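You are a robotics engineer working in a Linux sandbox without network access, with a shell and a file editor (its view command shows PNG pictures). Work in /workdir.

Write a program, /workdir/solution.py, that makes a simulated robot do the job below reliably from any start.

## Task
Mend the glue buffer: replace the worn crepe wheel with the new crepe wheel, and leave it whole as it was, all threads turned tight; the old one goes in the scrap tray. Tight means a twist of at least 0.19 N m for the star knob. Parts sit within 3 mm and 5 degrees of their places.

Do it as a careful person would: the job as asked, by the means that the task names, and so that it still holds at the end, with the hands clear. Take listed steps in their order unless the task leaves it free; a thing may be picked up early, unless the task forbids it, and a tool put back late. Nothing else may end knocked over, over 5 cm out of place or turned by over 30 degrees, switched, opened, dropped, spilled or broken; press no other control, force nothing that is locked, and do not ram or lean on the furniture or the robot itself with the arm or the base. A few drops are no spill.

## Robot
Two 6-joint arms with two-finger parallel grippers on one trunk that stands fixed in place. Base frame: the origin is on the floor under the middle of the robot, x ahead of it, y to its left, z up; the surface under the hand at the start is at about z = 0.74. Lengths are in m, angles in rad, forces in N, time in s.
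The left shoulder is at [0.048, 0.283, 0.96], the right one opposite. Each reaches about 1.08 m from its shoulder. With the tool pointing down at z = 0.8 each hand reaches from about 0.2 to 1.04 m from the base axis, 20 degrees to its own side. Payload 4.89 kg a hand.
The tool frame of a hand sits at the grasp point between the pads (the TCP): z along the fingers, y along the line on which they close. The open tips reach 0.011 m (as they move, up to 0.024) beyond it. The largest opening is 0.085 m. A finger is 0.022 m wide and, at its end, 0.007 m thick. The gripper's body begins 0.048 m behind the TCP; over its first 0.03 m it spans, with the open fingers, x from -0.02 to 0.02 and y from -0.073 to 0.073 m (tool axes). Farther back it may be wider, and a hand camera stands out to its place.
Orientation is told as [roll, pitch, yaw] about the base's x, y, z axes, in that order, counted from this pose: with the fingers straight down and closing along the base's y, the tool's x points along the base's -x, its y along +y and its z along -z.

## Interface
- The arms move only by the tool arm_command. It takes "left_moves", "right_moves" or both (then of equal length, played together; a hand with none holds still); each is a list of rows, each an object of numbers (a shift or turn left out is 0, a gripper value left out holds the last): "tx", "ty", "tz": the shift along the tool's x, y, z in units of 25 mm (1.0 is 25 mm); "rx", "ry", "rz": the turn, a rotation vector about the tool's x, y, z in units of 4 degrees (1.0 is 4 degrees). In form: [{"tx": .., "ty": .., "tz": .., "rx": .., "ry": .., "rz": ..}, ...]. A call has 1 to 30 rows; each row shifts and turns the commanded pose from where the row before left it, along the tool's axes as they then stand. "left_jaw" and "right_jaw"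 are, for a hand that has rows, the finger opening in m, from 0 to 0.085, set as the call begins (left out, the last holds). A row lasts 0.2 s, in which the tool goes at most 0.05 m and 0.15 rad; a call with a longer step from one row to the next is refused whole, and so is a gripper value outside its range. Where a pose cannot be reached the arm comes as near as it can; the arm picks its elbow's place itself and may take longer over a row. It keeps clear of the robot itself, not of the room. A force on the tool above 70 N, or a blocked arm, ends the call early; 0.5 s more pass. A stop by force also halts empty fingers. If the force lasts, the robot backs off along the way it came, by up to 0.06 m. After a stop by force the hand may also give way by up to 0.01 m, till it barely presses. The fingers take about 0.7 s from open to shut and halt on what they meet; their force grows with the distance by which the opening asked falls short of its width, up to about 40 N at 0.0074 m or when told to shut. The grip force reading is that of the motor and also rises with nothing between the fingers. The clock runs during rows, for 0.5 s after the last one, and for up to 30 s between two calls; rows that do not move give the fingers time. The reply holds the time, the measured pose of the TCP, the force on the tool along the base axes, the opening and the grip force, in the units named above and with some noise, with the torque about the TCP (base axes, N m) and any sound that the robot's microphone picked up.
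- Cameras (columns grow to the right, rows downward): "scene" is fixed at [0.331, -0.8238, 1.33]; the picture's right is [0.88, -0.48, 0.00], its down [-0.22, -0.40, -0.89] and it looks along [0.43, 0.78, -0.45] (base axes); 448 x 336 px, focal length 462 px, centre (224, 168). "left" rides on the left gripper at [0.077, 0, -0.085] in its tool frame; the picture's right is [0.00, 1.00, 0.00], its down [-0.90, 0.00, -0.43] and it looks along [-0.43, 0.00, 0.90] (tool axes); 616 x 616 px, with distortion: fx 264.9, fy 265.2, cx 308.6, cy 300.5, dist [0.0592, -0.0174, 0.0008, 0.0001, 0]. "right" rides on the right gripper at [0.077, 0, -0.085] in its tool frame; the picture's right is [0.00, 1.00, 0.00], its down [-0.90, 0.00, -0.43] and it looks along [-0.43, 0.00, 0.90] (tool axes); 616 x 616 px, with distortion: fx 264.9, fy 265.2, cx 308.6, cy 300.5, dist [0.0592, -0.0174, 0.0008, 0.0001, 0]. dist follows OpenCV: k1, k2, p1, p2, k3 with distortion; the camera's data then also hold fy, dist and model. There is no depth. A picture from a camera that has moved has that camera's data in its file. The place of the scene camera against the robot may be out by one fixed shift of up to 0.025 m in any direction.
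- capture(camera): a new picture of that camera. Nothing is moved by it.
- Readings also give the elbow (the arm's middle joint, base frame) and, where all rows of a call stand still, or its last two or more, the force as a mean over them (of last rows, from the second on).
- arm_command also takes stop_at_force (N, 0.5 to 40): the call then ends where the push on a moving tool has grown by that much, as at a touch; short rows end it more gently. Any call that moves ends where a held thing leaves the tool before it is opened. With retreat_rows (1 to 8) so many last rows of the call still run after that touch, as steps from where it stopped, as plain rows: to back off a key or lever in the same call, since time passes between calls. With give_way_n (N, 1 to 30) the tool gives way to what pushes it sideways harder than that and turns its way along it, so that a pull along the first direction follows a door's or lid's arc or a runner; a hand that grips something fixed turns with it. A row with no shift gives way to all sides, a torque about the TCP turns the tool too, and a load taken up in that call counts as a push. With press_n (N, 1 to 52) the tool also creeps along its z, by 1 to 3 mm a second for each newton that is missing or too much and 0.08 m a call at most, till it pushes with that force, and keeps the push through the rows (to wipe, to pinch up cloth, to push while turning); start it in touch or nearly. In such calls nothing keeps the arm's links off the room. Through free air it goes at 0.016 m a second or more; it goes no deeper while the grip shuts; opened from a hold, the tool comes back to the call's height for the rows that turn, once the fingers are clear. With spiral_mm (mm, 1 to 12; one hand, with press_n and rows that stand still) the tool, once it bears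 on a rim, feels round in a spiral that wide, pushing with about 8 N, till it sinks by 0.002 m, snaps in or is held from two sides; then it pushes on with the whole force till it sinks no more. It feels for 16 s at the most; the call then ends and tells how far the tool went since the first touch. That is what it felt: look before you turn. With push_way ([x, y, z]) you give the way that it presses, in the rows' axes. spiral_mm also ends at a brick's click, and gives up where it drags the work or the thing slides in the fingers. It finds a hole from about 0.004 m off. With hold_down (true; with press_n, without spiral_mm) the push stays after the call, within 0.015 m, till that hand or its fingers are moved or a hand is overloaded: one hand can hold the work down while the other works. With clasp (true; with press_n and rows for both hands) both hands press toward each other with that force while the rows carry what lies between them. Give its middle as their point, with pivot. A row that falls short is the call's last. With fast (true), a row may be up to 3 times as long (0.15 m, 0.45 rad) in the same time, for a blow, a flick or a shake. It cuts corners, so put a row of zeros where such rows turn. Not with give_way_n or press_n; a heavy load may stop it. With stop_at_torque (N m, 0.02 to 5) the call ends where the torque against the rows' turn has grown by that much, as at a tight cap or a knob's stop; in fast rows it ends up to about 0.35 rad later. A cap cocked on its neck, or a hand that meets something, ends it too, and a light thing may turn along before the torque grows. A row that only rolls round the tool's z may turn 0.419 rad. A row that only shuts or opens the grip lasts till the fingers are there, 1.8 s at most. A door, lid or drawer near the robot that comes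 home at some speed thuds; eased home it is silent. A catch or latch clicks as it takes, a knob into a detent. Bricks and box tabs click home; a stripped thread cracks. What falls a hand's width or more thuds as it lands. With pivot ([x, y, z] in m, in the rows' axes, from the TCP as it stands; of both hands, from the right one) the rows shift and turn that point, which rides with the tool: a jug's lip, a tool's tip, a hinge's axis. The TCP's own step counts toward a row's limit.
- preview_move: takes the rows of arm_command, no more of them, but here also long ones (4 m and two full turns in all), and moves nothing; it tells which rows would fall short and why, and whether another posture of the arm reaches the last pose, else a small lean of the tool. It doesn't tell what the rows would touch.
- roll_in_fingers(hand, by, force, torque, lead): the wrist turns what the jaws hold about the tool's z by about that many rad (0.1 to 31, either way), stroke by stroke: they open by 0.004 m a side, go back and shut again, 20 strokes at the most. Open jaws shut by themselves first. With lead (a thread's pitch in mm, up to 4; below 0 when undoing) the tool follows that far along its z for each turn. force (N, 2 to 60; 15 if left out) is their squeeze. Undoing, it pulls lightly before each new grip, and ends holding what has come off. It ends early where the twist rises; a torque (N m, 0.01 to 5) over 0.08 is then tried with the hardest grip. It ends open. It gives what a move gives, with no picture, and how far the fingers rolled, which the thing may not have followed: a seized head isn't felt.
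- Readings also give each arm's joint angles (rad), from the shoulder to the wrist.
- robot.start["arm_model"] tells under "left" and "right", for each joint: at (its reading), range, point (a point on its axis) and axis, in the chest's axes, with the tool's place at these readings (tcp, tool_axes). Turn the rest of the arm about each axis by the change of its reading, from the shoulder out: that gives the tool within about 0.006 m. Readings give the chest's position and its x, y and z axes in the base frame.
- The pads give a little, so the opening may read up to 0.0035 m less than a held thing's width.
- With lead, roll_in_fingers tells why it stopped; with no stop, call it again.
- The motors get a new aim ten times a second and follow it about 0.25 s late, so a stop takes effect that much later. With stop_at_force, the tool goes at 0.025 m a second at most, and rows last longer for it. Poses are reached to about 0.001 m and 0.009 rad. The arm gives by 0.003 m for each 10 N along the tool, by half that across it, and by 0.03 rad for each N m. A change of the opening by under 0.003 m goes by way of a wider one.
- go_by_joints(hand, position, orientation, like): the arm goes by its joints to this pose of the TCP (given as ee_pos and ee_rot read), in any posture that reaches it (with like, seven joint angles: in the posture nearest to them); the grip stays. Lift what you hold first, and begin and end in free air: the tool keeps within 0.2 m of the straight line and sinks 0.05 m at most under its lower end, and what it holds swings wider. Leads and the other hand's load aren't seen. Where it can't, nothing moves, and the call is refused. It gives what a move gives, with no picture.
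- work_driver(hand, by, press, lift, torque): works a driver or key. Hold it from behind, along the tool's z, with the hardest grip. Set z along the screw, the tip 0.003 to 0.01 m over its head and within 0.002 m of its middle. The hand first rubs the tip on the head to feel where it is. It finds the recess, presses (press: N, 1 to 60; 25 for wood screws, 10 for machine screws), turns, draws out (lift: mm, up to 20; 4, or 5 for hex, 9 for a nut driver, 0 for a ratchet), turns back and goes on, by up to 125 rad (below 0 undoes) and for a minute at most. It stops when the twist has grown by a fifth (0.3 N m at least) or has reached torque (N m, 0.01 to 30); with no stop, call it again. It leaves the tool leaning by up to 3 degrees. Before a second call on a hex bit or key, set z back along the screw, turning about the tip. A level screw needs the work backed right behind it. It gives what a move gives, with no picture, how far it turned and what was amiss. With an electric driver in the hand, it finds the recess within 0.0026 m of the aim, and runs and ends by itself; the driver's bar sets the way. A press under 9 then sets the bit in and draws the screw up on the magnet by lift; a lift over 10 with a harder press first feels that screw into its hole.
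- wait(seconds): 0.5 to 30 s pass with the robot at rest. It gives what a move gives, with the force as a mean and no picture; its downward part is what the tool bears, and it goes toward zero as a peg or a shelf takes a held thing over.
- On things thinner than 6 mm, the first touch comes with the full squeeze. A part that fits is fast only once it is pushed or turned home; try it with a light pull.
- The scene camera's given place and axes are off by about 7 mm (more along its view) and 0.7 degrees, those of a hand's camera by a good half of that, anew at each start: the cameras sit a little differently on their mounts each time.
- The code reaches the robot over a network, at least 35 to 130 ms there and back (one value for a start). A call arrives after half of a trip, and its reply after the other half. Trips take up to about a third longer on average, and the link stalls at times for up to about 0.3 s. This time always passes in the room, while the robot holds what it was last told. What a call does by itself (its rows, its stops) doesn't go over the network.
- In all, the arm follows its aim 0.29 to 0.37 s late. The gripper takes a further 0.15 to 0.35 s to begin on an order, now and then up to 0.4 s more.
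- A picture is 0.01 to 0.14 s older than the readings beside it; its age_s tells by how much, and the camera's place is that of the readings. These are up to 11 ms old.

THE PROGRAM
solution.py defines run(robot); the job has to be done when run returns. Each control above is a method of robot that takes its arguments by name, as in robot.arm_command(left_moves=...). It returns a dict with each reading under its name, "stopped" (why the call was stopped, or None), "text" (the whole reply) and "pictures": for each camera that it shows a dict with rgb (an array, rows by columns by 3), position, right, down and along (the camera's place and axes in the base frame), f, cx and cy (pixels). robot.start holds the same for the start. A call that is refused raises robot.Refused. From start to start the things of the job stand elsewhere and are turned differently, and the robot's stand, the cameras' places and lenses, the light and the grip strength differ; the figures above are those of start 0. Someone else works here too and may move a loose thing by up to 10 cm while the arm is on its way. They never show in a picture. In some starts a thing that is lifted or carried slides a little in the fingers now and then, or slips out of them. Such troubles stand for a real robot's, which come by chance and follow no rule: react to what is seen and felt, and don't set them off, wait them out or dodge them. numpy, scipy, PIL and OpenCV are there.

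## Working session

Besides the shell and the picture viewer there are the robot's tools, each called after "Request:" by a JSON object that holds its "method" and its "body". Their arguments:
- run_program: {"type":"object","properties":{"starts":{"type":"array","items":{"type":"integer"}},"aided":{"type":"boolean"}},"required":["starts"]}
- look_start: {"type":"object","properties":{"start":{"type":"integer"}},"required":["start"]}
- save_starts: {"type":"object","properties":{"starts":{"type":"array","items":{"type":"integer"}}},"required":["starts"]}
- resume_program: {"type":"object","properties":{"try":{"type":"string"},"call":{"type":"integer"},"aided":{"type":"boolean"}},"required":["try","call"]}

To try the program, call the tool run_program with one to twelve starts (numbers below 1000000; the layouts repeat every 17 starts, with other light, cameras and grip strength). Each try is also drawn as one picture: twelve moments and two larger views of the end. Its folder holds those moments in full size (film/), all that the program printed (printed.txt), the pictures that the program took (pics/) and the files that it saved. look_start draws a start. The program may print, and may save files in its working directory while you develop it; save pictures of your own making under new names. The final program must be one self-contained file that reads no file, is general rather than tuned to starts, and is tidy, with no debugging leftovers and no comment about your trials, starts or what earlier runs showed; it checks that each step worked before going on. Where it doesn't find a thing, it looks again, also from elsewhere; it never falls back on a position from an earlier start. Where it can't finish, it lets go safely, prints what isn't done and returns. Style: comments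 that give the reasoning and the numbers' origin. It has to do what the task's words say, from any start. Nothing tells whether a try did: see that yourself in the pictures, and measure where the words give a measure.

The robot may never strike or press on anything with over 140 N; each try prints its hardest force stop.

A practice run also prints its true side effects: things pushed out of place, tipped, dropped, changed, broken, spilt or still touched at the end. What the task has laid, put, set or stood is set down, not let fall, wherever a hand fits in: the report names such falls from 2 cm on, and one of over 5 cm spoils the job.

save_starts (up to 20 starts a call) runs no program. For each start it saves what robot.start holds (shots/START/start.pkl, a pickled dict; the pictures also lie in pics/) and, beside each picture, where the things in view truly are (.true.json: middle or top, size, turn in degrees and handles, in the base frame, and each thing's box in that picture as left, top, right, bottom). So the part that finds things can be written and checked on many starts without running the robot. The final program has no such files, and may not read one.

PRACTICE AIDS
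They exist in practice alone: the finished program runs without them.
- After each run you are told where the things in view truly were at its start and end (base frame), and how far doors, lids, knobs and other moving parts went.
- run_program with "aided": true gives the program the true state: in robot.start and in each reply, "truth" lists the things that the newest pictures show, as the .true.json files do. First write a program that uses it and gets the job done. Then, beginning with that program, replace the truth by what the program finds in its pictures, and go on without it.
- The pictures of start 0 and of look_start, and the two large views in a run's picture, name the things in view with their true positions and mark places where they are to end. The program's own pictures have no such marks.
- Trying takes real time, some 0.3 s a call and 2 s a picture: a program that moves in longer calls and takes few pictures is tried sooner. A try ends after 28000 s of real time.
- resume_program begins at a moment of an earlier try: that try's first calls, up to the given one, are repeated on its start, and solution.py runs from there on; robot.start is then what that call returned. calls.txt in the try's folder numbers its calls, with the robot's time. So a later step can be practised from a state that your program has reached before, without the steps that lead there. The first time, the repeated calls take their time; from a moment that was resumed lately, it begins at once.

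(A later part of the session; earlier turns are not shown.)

```bash
cd /workdir && ls && cat build.sh && wc -l src/* dev/* && cat src/1_geometry.py src/2_vision.py
```

```text
__pycache__
a.png
b.png
build.sh
dev
m_hand0.png
m_hand1.png
m_hand2.png
m_scene.png
mont.py
pics
runs
shots
solution.py
src
start0
tools_truth.py
#!/bin/bash
# build.sh dev|final
cd /workdir
if [ "$1" = final ]; then cat src/[1-9]*.py | grep -v '# dev$' > solution.py; else cat src/[1-9]*.py dev/tail.py > solution.py; fi
python -m py_compile solution.py && wc -l solution.py
  170 src/1_geometry.py
  193 src/2_vision.py
  105 src/3_parts.py
  169 src/4_hand.py
  481 src/5_job.py
   26 dev/collect1.py
   26 dev/env.py
   18 dev/explore1.py
   25 dev/explore2.py
   39 dev/explore3.py
   14 dev/explore4.py
   59 dev/explore5.py
   42 dev/explore6.py
   15 dev/explore7.py
   17 dev/explore8.py
   54 dev/geo.py
   60 dev/lib.py
    1 dev/mount0.npy
    9 dev/show1.py
    8 dev/show2.py
   30 dev/stat1.py
   26 dev/t_cal.py
   12 dev/t_given.py
   19 dev/t_hand.py
   24 dev/t_shape.py
   29 dev/t_shape2.py
   13 dev/t_show.py
    7 dev/t_surv.py
   25 dev/t_var.py
   42 dev/tail.py
   25 dev/vis.py
 1783 total
"""Change the crepe wheel of the glue buffer.

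The right hand unscrews the star knob, lifts off flange and worn wheel, fits the new
wheel, puts the flange back and screws the knob tight. The scrap tray is beyond its
reach, so the left hand takes the worn wheel from the table to the tray.

Everything is located with the hand cameras, by fitting the outlines of the parts to the
edges in the pictures. Lengths are in m, angles in rad, forces in N.
"""
from dataclasses import dataclass

import cv2
import numpy as np
from scipy.optimize import least_squares
from scipy.spatial.transform import Rotation

UP = np.array([0.0, 0.0, 1.0])
FINGERS_DOWN = np.diag([-1.0, 1.0, -1.0])  # tool axes at roll = pitch = yaw = 0
STILL = (np.zeros(3), np.zeros(3))  # a row without shift or turn
OPEN = 0.085  # the widest opening
TABLE_GUESS = 0.74  # from the robot's data sheet; the calibration measures it

# The buffer, as measured on it.
COLLAR = 0.100  # the collar that carries the wheel, above the table
HOUSING_TOP, SHAFT_TOP, STUD_TOP = -0.014, 0.038, 0.066  # above the collar
BUFFER_RADIUS = 0.12  # the housing's corners, from the spindle
PITCH = 0.00125  # M8
THREAD_LENGTH = 0.008  # the knob's way from where the thread takes to its seat
TRAY_FLOOR, TRAY_RIM = 0.004, 0.035  # the scrap tray, above the table

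STROKE = np.radians(300)  # five of the knob's six lobes; the wrist has 350 degrees
FEED = PITCH * STROKE / (2 * np.pi)  # the knob's way in one stroke
TIGHT = 0.30  # N m: the 0.19 asked for, plus six times the noise of three readings' mean
GOOD_MATCH = 0.6  # share of an outline on edges: a part gives over 0.75, anything else under 0.35


class Trouble(Exception):
    """A step did not work."""


def wrap(angle, period=2 * np.pi):
    return (angle + period / 2) % period - period / 2


def turn_by(vector):
    return Rotation.from_rotvec(vector).as_matrix()


def turn_of(matrix):
    return Rotation.from_matrix(matrix).as_rotvec()


def heading(yaw):
    return np.array([np.cos(yaw), np.sin(yaw), 0.0])


def pointing_down(yaw, lean=0.0):
    """Tool axes; a lean tips the fingers forward, and the camera's view with them."""
    return turn_by(yaw * UP) @ turn_by([0.0, -lean, 0.0]) @ FINGERS_DOWN


def yaw_of(axes):
    return np.arctan2(axes[1, 0] - axes[0, 1], axes[0, 0] + axes[1, 1])


def at_height(point, z):
    return np.array([point[0], point[1], z])


def apart(a, b):
    """Distance as seen from above."""
    return np.hypot(a[0] - b[0], a[1] - b[1])


def tip_reach(opening):
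    """How far the finger tips stand out beyond the TCP.

    They swing on links of 57 mm: 11 mm when open, 24 mm near shut (data sheet).
    """
    return np.sqrt(0.0571**2 - (opening / 2 - 0.0054) ** 2) - 0.0324


@dataclass
class Pose:
    """Middle of a part's foot, and the part's axes."""

    foot: np.ndarray
    axes: np.ndarray

    @classmethod
    def upright(cls, foot, yaw=0.0):
        return cls(np.array(foot, float), turn_by(yaw * UP))

    def moved(self, step):
        return Pose(self.foot + step[:3], turn_by(step[3:6]) @ self.axes)

    @property
    def yaw(self):
        return yaw_of(self.axes)

    @property
    def tilt(self):
        return np.arccos(np.clip(self.axes[2, 2], -1, 1))


# ---------------------------------------------------------------- shapes of the parts


def circle(radius, lobes=0, swing=0.0):
    angle = np.linspace(0, 2 * np.pi, 24 if radius < 0.006 else 72, endpoint=False)
    radii = radius + swing * np.cos(lobes * angle)
    return radii[:, None] * np.c_[np.cos(angle), np.sin(angle)]


def rectangle(length, width, per_side):
    """Points on the four sides, leaving out the corners, where no edge is straight."""
    along = np.linspace(-0.35, 0.35, per_side)
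    half = np.full(per_side, 0.5)
    sides = [(half, along), (-along, half), (-half, -along), (along, -half)]
    return np.concatenate([np.c_[x * length, y * width] for x, y in sides])


class Shape:
    """Drums (profile, bottom, top) on one axis, and flat marks (profile, height)."""

    def __init__(self, drums, marks=(), screens=()):
        self.drums, self.marks = drums, marks
        # What can hide an edge: (radius, bottom, top).
        self.solids = [(np.hypot(*p.T).max(), z0, z1) for p, z0, z1 in drums] + list(screens)
        self.height = max([top for _, _, top in drums] + [z for _, z in marks])

    def outline(self, eye):
        """Points and directions of the edges that show from eye, in the part's axes."""
        rims = [(p, z1, k, False) for k, (p, _, z1) in enumerate(self.drums)]
        rims += [(p, z0, k, True) for k, (p, z0, _) in enumerate(self.drums)]
        rims += [(p, z, None, False) for p, z in self.marks]
        points, tangents = [], []
        for profile, z, owner, is_bottom in rims:
            ahead = np.roll(profile, -1, axis=0) - profile
            behind = np.roll(ahead, 1, axis=0)
            # Beside the gap at a rectangle's corner, the shorter step gives the direction.
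            ratio = np.hypot(*ahead.T)[:, None] / np.hypot(*behind.T)[:, None]
            tangent = ahead * (ratio < 1.4) + behind * (ratio > 1 / 1.4)
            tangent /= np.hypot(*tangent.T)[:, None]
            sight = eye[:2] - profile
            shows = np.ones(len(profile), bool)
            if is_bottom:  # only where the wall faces the camera and is 2 mm wide or more
                facing = tangent[:, 1] * sight[:, 0] - tangent[:, 0] * sight[:, 1]
                shows = facing * (self.drums[owner][2] - z) > 0.002 * (eye[2] - z)
            for k, (radius, z0, z1) in enumerate(self.solids):
                if k != owner and z1 > z + 1e-4:
                    nearest = -(profile * sight).sum(1) / (sight**2).sum(1)
                    t = np.clip(nearest, max(z0 - z, 0) / (eye[2] - z), (z1 - z) / (eye[2] - z))
                    shows &= np.hypot(*(profile + t[:, None] * sight).T) > radius + 0.0005
            points.append(np.c_[profile, np.full(len(profile), z)][shows])
            tangents.append(np.c_[tangent, np.zeros(len(profile))][shows])
        return np.concatenate(points), np.concatenate(tangents)


# Sizes were measured on the parts; heights count from each part's foot.
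RIM, HUB = (circle(0.0419), 0.0, 0.026), (circle(0.019), 0.026, 0.040)
DISC = (circle(0.0239), 0.0, 0.012)
STAR = circle(0.0189, lobes=6, swing=0.0018)
WHEEL = Shape([RIM, HUB], [(rectangle(0.0147, 0.0147, 8), 0.040)])
FLANGE = Shape([DISC], [(circle(0.0045), 0.012)])
KNOB = Shape([(STAR, 0.0072, 0.024)], [(circle(0.0044), 0.024)])
# On the spindle the stud hides some of the bore, and the gap round the shaft looks wider.
WHEEL_ON_SPINDLE = Shape([RIM, HUB], [(rectangle(0.015, 0.015, 8), 0.040)], [(0.004, SHAFT_TOP, STUD_TOP)])
FLANGE_ON_SPINDLE = Shape([DISC])
WHOLE_STACK = Shape([RIM, (STAR, 0.0592, 0.076)], [(circle(0.0044), 0.076)], [(0.024, 0.040, 0.052)])


# ---------------------------------------------------------------- pictures

# Hues as (ln red/green, ln blue/green, tolerance), with the grey table as white.
GREEN = (-0.29, -0.18, 0.12)
YELLOW = (0.21, -0.76, 0.22)
BROWN = (0.16, -0.21, 0.14)
ORANGE = (0.68, -0.88, 0.30)
GREY = (0.0, 0.0, 0.12)


class Camera:
    """What has been learnt about a hand camera: its white, and how it sits on the gripper."""

    def __init__(self):
        self.white = None
        self.place = self.axes = None  # as given with its first picture, in the tool's axes
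        self.mount = np.zeros(6)  # the shift and turn by which those are off, in its own axes


class View:
    """One picture of a hand camera."""

    def __init__(self, picture, camera, tcp, tool_axes, opening):
        self.camera = camera
        self.rgb = cv2.GaussianBlur(np.asarray(picture["rgb"], np.float32), (0, 0), 0.6)
        self.focal = np.array([picture["f"], picture.get("fy", picture["f"])])
        self.centre = np.array([picture["cx"], picture["cy"]])
        self.dist = picture.get("dist", np.zeros(5))
        if camera.white is None:
            # The upper half of a camera's first picture is mostly table.
            camera.white = np.median(self.rgb[: len(self.rgb) // 2].reshape(-1, 3), axis=0)
            camera.place = (picture["position"] - tcp) @ tool_axes
            axes = Rotation.from_matrix([picture["right"], picture["down"], picture["along"]])
            camera.axes = axes.as_matrix() @ tool_axes
        # The places given with the pictures and the tool's readings disagree by up to 2 mm.
        # The hand is steered by the readings, so the camera's pose is derived from them too.
        self.given_place, self.given_axes = tcp + tool_axes @ camera.place, camera.axes @ tool_axes.T
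        self.clear = self._clear_of_gripper(tcp, tool_axes, opening)

    def _clear_of_gripper(self, tcp, tool_axes, opening):
        mask = np.zeros(self.rgb.shape[:2], np.uint8)
        mask[4 : int(0.74 * len(mask)), 4:-4] = 1  # the gripper's body fills the last quarter
        inner, tip = opening / 2 - 0.001, tip_reach(opening) + 0.002
        corners = [(x, y, tip) for x in (-0.013, 0.013) for y in (inner, inner + 0.011)]
        corners += [(x, y, -0.05) for x in (-0.02, 0.02) for y in (inner - 0.003, 0.09)]
        for side in (1, -1):
            finger = self.project(tcp + (np.array(corners) * [1, side, 1]) @ tool_axes.T)
            cv2.fillConvexPoly(mask, cv2.convexHull(finger.astype(np.int32)), 0)
        return mask

    def place(self, mount=None):
        mount = self.camera.mount if mount is None else mount
        return self.given_place + mount[:3] @ self.given_axes

    def project(self, points, mount=None):
        mount = self.camera.mount if mount is None else mount
        q = (points - self.place(mount)) @ (turn_by(mount[3:]) @ self.given_axes).T
        depth = np.maximum(q[..., 2], 1e-3)
        # Far outside the picture the lens polynomial would fold back into it.
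        x, y = np.clip(q[..., 0] / depth, -1.5, 1.5), np.clip(q[..., 1] / depth, -1.5, 1.5)
        k1, k2, p1, p2, k3 = self.dist
        r2 = x * x + y * y
        gain = 1 + r2 * (k1 + r2 * (k2 + r2 * k3))
        u = x * gain + 2 * p1 * x * y + p2 * (r2 + 2 * x * x)
        v = y * gain + 2 * p2 * x * y + p1 * (r2 + 2 * y * y)
        return np.stack([u, v], -1) * self.focal + self.centre

    def sample(self, pixels):
        return cv2.remap(self.rgb, pixels.astype(np.float32), None, cv2.INTER_CUBIC)

    def shows(self, pixels):
        return cv2.remap(self.clear, pixels.astype(np.float32), None, cv2.INTER_NEAREST) > 0


class Plan:
    """A picture redrawn as seen from straight above, for things at one height."""

    def __init__(self, view, middle, half, z, cell):
        steps = np.arange(-half, half + cell / 2, cell)
        x, y = np.meshgrid(middle[0] + steps, middle[1] + steps, indexing="ij")
        self.cell = cell
        self.points = np.dstack([x, y, np.full_like(x, z)])
        pixels = view.project(self.points)
        self.seen = view.shows(pixels)
        # The 4 grey levels keep the hues of black pixels from being all noise.
        self.rgb = (np.maximum(view.sample(pixels), 0) + 4) / (view.camera.white + 4)
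        self.light = self.rgb.mean(2)

    def hue(self, hue):
        red, green, blue = np.log(cv2.GaussianBlur(self.rgb, (0, 0), 1.0)).transpose(2, 0, 1)
        return self.seen & (np.hypot(red - green - hue[0], blue - green - hue[1]) < hue[2])

    def dark(self):
        return self.seen & (self.light < 0.5)  # the knob has a third of the table's light

    def slopes(self):
        smooth = cv2.GaussianBlur(self.rgb, (0, 0), 0.8)
        return [slope * self.seen[..., None] for slope in np.gradient(smooth, axis=(0, 1))]

    def _around(self, radius):
        for angle in np.linspace(0, 2 * np.pi, 32, endpoint=False):
            way = heading(angle)[:2]
            yield way, np.float32([[1, 0, -way[1] * radius / self.cell], [0, 1, -way[0] * radius / self.cell]])

    def share(self, mask, radius):
        """For each cell: how much of a circle round it lies in the mask."""
        mask = mask.astype(np.float32)
        return np.mean([cv2.warpAffine(mask, shift, mask.shape) for _, shift in self._around(radius)], 0)

    def roundness(self, radius):
        """For each cell: how much of a circle round it runs along an edge."""
        along_x, along_y = self.slopes()
        total = np.zeros(self.seen.shape, np.float32)
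        for (x, y), shift in self._around(radius):
            across = np.abs(x * along_x + y * along_y).max(2)
            along = np.abs(x * along_y - y * along_x).max(2)
            # A step of 10 % in light counts in full, so that no single bold edge wins.
            edge = np.clip((across - 1.5 * along) / 0.03, 0, 1).astype(np.float32)
            total += cv2.warpAffine(edge, shift, edge.shape)
        return total / 32


def edges_near(view, shape, pose, mount, reach):
    """For each showing point of the outline: the edge within reach pixels across it."""
    points, tangents = shape.outline((view.place(mount) - pose.foot) @ pose.axes)
    pixels = view.project(pose.foot + points @ pose.axes.T, mount)
    ahead = view.project(pose.foot + (points + 0.0005 * tangents) @ pose.axes.T, mount) - pixels
    ahead /= np.hypot(*ahead.T)[:, None] + 1e-9
    across = np.c_[ahead[:, 1], -ahead[:, 0]]
    offsets = np.arange(-reach - 1, reach + 1.1, 0.25)
    lines = pixels[:, None] + offsets[:, None] * across[:, None]
    profile = sum(view.sample(lines + side * ahead[:, None]) for side in (-1, 0, 1)) / 3
    slope = np.linalg.norm(profile[:, 4:] - profile[:, :-4], axis=2)  # grey levels per pixel
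    offsets = offsets[2:-2]
    crest = (slope[:, 1:-1] >= slope[:, :-2]) & (slope[:, 1:-1] > slope[:, 2:])
    liking = crest * np.sqrt(slope[:, 1:-1]) * np.exp(-0.5 * (offsets[1:-1] / reach) ** 2)
    best, each = liking.argmax(1) + 1, np.arange(len(points))
    before, peak, after = (slope[each, best + k] for k in (-1, 0, 1))
    offset = offsets[best] + np.clip((after - before) / (8 * (2 * peak - before - after) + 1e-6), -0.25, 0.25)
    # The grain makes slopes of up to 2; from 10 on an edge counts in full.
    weight = np.clip((peak - 2) / 8, 0, 1) * (liking.max(1) > 0)
    keep = view.shows(pixels[:, None])[:, 0]
    return points[keep], (pixels + offset[:, None] * across)[keep], across[keep], weight[keep]


@dataclass
class Fit:
    pose: Pose
    mount: np.ndarray
    match: float  # the share of the outline that lies on edges, in the worst of the views


# How far a fit may be expected to move a pose: x, y, z, two tilts, yaw.
ON_SURFACE = (0.005, 0.005, 0, 0, 0, 0.2)
UPRIGHT = (0.005, 0.005, 0.005, 0, 0, 0.2)
LOOSE = (0.004, 0.004, 0.003, 0.06, 0.06, 0.2)
MOUNT_SPREAD = (0.005,) * 3 + (0.01,) * 3  # data sheet: about 4 mm and 0.4 degrees


def fit(shape, views, pose, spread, with_mount=False, reaches=(4, 3, 2, 1.5, 1.5)):
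    """Move the shape (and the camera on its mount) till its outline lies on the edges."""
    spread = np.r_[spread, np.array(MOUNT_SPREAD) * with_mount]
    free = np.flatnonzero(spread)

    def unpack(x):
        step = np.zeros(12)
        step[free] = x * spread[free]
        return pose.moved(step), views[0].camera.mount + step[6:]

    def misses(x, edges):
        now, mount = unpack(x)
        return np.concatenate([
            ((view.project(now.foot + points @ now.axes.T, mount) - pixels) * across).sum(1)
            for view, (points, pixels, across, _) in zip(views, edges)])

    x = np.zeros(len(free))
    for reach in reaches:
        edges = [edges_near(view, shape, *unpack(x), reach) for view in views]
        weights = np.concatenate([edge[3] for edge in edges])
        miss = misses(x, edges)
        slopes = np.array([misses(x + 0.01 * unit, edges) - miss for unit in np.eye(len(x))]).T / 0.01
        step = np.zeros(len(x))
        for _ in range(6):  # least squares that lets go of far edges (Cauchy weights)
            heed = weights / (1 + ((miss + slopes @ step) / (reach / 4)) ** 2)
            step = np.linalg.solve(slopes.T @ (slopes * heed[:, None]) + np.eye(len(x)),
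                                   -slopes.T @ (miss * heed) - x)
        x = x + step
    hits = (np.abs(misses(x, edges)) < 0.8) * np.minimum(3 * weights, 1)
    ends = np.cumsum([len(edge[0]) for edge in edges])[:-1]
    # Fewer than 40 points are too little of a part to trust.
    return Fit(*unpack(x), min(part.sum() / max(len(part), 40) for part in np.split(hits, ends)))
```

```bash
cd /workdir && cat src/3_parts.py src/4_hand.py
```

```text
# ---------------------------------------------------------------- telling the parts apart
# Each likeness gets plan(height above the foot) and rates every cell from 0 to 1.


def like_wheel(hue):
    def likeness(plan):
        crepe, hub = plan(0.026), plan(0.040)
        return crepe.share(crepe.hue(hue), 0.034) * hub.roundness(0.019) * hub.share(hub.hue(GREY), 0.014)

    return likeness


def like_flange(plan):
    top = plan(0.012)
    steel = top.share(top.hue(GREY), 0.013)
    return steel * np.sqrt(top.roundness(0.024) * top.roundness(0.0045))


def like_knob(plan):
    top = plan(0.024)
    black = top.dark() & top.hue(GREY)
    return top.share(black, 0.012) * top.share(top.seen & ~black, 0.026) * (1 + top.roundness(0.0042)) / 2


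def like_stack(plan):
    knob, wheel, housing = plan(0.076), plan(0.026), plan(HOUSING_TOP)
    return (knob.share(knob.dark() & knob.hue(GREY), 0.010) * (0.2 + knob.roundness(0.0042))
            * wheel.roundness(0.042) * (0.5 + housing.share(housing.hue(GREEN), 0.06)))


@dataclass(frozen=True)
class Thing:
    name: str
    shape: Shape
    likeness: object
    period: float  # its outline repeats after this turn; 0 if it is round
    mounted: Shape = None  # its shape as it shows on the spindle
    width: float = 0.0  # between the fingers
    tips: float = 0.0  # where the finger tips belong, above its foot
    seat: float = 0.0  # where its foot belongs, above the spindle's collar


# The tips stay 2 mm above what lies under the gripped drum, so that the pads cover most of it.
NEW_WHEEL = Thing("new wheel", WHEEL, like_wheel(YELLOW), np.pi / 2, WHEEL_ON_SPINDLE, 0.038, 0.028)
WORN_WHEEL = Thing("worn wheel", WHEEL, like_wheel(BROWN), np.pi / 2, WHEEL_ON_SPINDLE, 0.038, 0.028)
STEEL_FLANGE = Thing("flange", FLANGE, like_flange, 0.0, FLANGE_ON_SPINDLE, 0.048, 0.002, 0.040)
STAR_KNOB = Thing("star knob", KNOB, like_knob, np.pi / 3, KNOB, 0.037, 0.007, 0.052)
STACK = Thing("spindle", WHOLE_STACK, like_stack, np.pi / 3)


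def candidates(view, thing, middle, half, count=3):
    """The likeliest places of the thing's foot, at the height of middle."""
    cell = 0.001 if half < 0.2 else 0.002
    score = thing.likeness(lambda height: Plan(view, middle, half, middle[2] + height, cell))
    places = []
    for _ in range(count):
        row, column = np.unravel_index(score.argmax(), score.shape)
        note("      candidate", thing.name, middle + [row * cell - half, column * cell - half, 0], score.max())  # dev
        if score[row, column] < 0.1:
            break
        places.append(middle + [row * cell - half, column * cell - half, 0])
        cv2.circle(score, (int(column), int(row)), int(0.02 / cell), 0, -1)
    return places


def fit_any_yaw(thing, shape, views, pose, spread, **options):
    """A fit finds the yaw from 8 degrees off, so start it every 15 degrees."""
    yaws = np.arange(0, thing.period - 0.01, np.pi / 12) if thing.period else [0.0]
    fits = [fit(shape, views, Pose(pose.foot, pose.axes @ turn_by(yaw * UP)), spread, **options)
            for yaw in yaws]
    return max(fits, key=lambda found: found.match)


def first_fit(thing, shape, views, poses, spreads):
    """The pose of the first good fit, trying the spreads and the poses in turn, or None."""
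    for spread in spreads:
        for pose in poses:
            found = fit_any_yaw(thing, shape, views, pose, spread, reaches=(6, 4, 3, 2, 1.5, 1.5))
            note("    fit", thing.name, found.pose.foot, np.degrees(found.pose.tilt), np.degrees(found.pose.yaw), found.match)  # dev
            if found.match > GOOD_MATCH:
                # Once more from there: the first start may have been far enough off to bias it.
                return fit(shape, views, found.pose, spread).pose
    return None


def locate(view, thing, middle, half):
    """Pose of the thing standing within half of middle, or None."""
    poses = [Pose.upright(foot) for foot in candidates(view, thing, middle, half)]
    return first_fit(thing, thing.shape, [view], poses, (ON_SURFACE, LOOSE))


def locate_tray(view, middle):
    """Middle of the orange tray's floor (or None), and whether its whole rim shows."""
    plan = Plan(view, middle, 0.4, middle[2] + TRAY_RIM, 0.002)
    count, labels, stats, _ = cv2.connectedComponentsWithStats(plan.hue(ORANGE).astype(np.uint8))
    areas = stats[1:, cv2.CC_STAT_AREA] * plan.cell**2
    if count < 2 or areas.max() < 0.003:  # a sixth of the tray
        return None, False
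    centre, sides, _ = cv2.minAreaRect(plan.points[labels == 1 + areas.argmax(), :2].astype(np.float32))
    note("    tray", np.array(centre), np.array(sides))  # dev
    # The rim measures 0.136 by 0.145 m.
    whole = abs(min(sides) - 0.136) < 0.009 and abs(max(sides) - 0.145) < 0.009
    return at_height(centre, middle[2] + TRAY_FLOOR), whole


# ---------------------------------------------------------------- a hand


class Hand:
    """One arm with its gripper and camera, moved by poses in the base frame."""

    def __init__(self, robot, side, places):
        self.robot, self.side = robot, side
        self.places = places  # thing: where it was last known to be; shared by both hands
        self.reply = robot.start
        self.camera = Camera()
        self.base = np.add(robot.start["chest position"], robot.start["arm_model"][side]["point"][0])
        self.held = None  # the thing in the fingers
        self.grasp = None  # its pose in the tool's axes
        self._reset_aim()

    def reading(self, name):
        return self.reply[f"{self.side}_{name}"]

    @property
    def tcp(self):
        return np.array(self.reading("ee_pos"))

    @property
    def axes(self):
        return Rotation.from_euler("xyz", self.reading("ee_rot")).as_matrix() @ FINGERS_DOWN

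    @property
    def opening(self):
        return self.reading("gripper_width")

    @property
    def held_pose(self):
        return Pose(self.tcp + self.axes @ self.grasp.foot, self.axes @ self.grasp.axes)

    def azimuth(self, point):
        """The yaw at which the wrist is in the middle of its range over this point."""
        x, y = point[:2] - self.base[:2]
        # By the arm's model, the wrist sits 0.133 m inside the arm's plane.
        offset = np.arcsin(0.133 / max(np.hypot(x, y), 0.2))
        return np.arctan2(y, x) + (offset if self.side == "left" else -offset)

    def within_reach(self, point):
        """The point, drawn in towards the arm's base if the hand cannot point down at it."""
        # By the arm's model: upper arm and forearm span 0.80 m short of being straight,
        # and end 0.2 m above the TCP, 0.1 m behind it and 0.133 m to its side.
        rise = point[2] + 0.2 - self.base[2]
        reach = np.hypot(np.sqrt(0.80**2 - rise**2) + 0.1, 0.133)
        return at_height(self.base + (point - self.base) * min(reach / apart(point, self.base), 1), point[2])

    # Rows count from the commanded pose, the aim, which no reading gives. It is kept by dead
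    # reckoning, and a Kalman filter corrects it whenever the tool is at rest in free air.

    def _reset_aim(self):
        self.aim, self.aim_axes = self.tcp, self.axes
        self.doubt = np.array([0.002, 0.008]) ** 2  # variances of place and orientation

    def _learn_aim(self, travel):
        # The tool comes to rest some 0.6 mm (after a long way 1.6 mm) and 4 mrad off its aim.
        scatter = np.array([0.0006 + 0.01 * min(travel, 0.1), 0.004]) ** 2
        self.doubt += [self.doubt[1] * travel**2, 0] + scatter / 200
        gain = self.doubt / (self.doubt + scatter)
        self.doubt *= 1 - gain
        self.aim = self.aim + gain[0] * (self.tcp - self.aim)
        self.aim_axes = turn_by(gain[1] * turn_of(self.axes @ self.aim_axes.T)) @ self.aim_axes

    def play(self, steps, jaw=None, **options):
        """Send steps of (shift, turn) in the tool's axes. Returns why they were stopped, or ""."""
        rows = [dict(zip(("tx", "ty", "tz", "rx", "ry", "rz"),
                         map(float, np.r_[shift / 0.025, np.degrees(turn) / 4])))
                for shift, turn in steps]
        if jaw is not None and not self.held:
            options[f"{self.side}_jaw"] = jaw
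        try:
            self.reply = self.robot.arm_command(**{f"{self.side}_moves": rows}, **options)
        except self.robot.Refused as refusal:
            raise Trouble(f"the {self.side} arm refused a move ({refusal})") from refusal
        stopped, start = self.reply["stopped"] or "", self.aim
        for shift, turn in steps:
            self.aim, self.aim_axes = self.aim + self.aim_axes @ shift, self.aim_axes @ turn_by(turn)
        note_call(self, len(steps), options)  # dev
        if "row's line" in stopped:  # a touch leaves the aim on its way, level with the tool
            way = (self.aim - start) / np.linalg.norm(self.aim - start)
            self.aim = start + way * ((self.tcp - start) @ way)
        elif stopped or "press_n" in options:
            self._reset_aim()
        # The pads give by up to 3.5 mm; twice that narrower, and there is nothing between them.
        if self.held and ("left the tool" in stopped or self.opening < self.held.width - 0.007):
            name = self.held.name
            self.release()
            raise Trouble(f"the {name} slipped out of the fingers")
        return stopped

    def _steps_to(self, point, axes, stride):
        """A straight path whose yaw keeps off the gap in the wrist's range."""
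        ends = []
        for place, frame in ((self.aim, self.aim_axes), (point, axes)):
            middle = self.azimuth(place)
            yaw = middle + wrap(yaw_of(frame @ FINGERS_DOWN) - middle)
            ends.append(np.r_[place, yaw, turn_of(turn_by(-yaw * UP) @ frame @ FINGERS_DOWN)])
        change = ends[1] - ends[0]
        swing = abs(change[3]) + np.linalg.norm(change[4:])
        count = int(max(np.linalg.norm(change[:3]) / stride, swing / 0.14)) + 1  # a row may turn 0.15
        path = np.linspace(*ends, count + 1)
        frames = [turn_by(at[3] * UP) @ turn_by(at[4:]) @ FINGERS_DOWN for at in path]
        return [(change[:3] / count @ a, turn_of(a.T @ b)) for a, b in zip(frames, frames[1:])]

    def _run(self, steps, jaw=None, **options):
        for first in range(0, len(steps), 30):  # a call takes 30 rows
            stopped = self.play(steps[first : first + 30], jaw, **options)
            if stopped:
                return stopped
        return ""

    def move(self, point, axes=None, jaw=None):
        """Move through free air, and wait out the lag of arm (0.37 s) and camera (0.14 s)."""
        axes = self.aim_axes if axes is None else axes
        for _ in range(2):
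            travel = np.linalg.norm(point - self.aim)
            if self._run(self._steps_to(point, axes, 0.03) + [STILL] * 2, jaw):
                raise Trouble(f"the {self.side} hand was stopped on its way")
            if np.linalg.norm(self.tcp - point) < 0.008:
                return self._learn_aim(travel)
            self._reset_aim()
        raise Trouble(f"the {self.side} hand does not reach {np.round(point, 2)}")

    def feel(self, point, force, stride=0.004):
        """Move slowly till the push has grown by force. Returns whether it met something."""
        return bool(self._run(self._steps_to(point, self.aim_axes, stride), stop_at_force=force))

    def roll(self, angle, sink=0.0, stride=0.4, **options):
        """Turn about the fingers' axis (above 0 is clockwise from above), sinking evenly."""
        count = int(abs(angle) / stride) + 1
        return self.play([(UP * sink / count, UP * angle / count)] * count, **options)

    def grip(self, thing, pose):
        """Shut on the thing at this pose, and check that something of its width is there."""
        self.play([STILL], jaw=0)
        if abs(self.opening - thing.width) > 0.0045:
            raise Trouble(f"the fingers missed the {thing.name}")
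        self.held = thing
        self.note_grasp(pose)
        self.grasp.foot[1] = 0  # the fingers have centred it

    def note_grasp(self, pose):
        self.grasp = Pose((pose.foot - self.tcp) @ self.axes, self.axes.T @ pose.axes)

    def release(self):
        """Open by 8 mm a side."""
        width = self.opening
        if self.held:
            self.places[self.held], width = self.held_pose.foot, self.held.width
        self.held = None
        self.play([STILL], jaw=min(width + 0.016, OPEN))

    def tool_for(self, foot, yaw):
        """The tool's pose that has the held thing upright at foot, turned to yaw."""
        axes = turn_by(yaw * UP) @ self.grasp.axes.T
        return foot - axes @ self.grasp.foot, axes

    def held_yaw(self, tool_yaw):
        """The held thing's yaw when the tool has this one."""
        return tool_yaw + yaw_of(FINGERS_DOWN @ self.grasp.axes)

    def look(self):
        picture = self.robot.capture(camera=self.side)["pictures"][self.side]
        return View(picture, self.camera, self.tcp, self.axes, self.opening)
```

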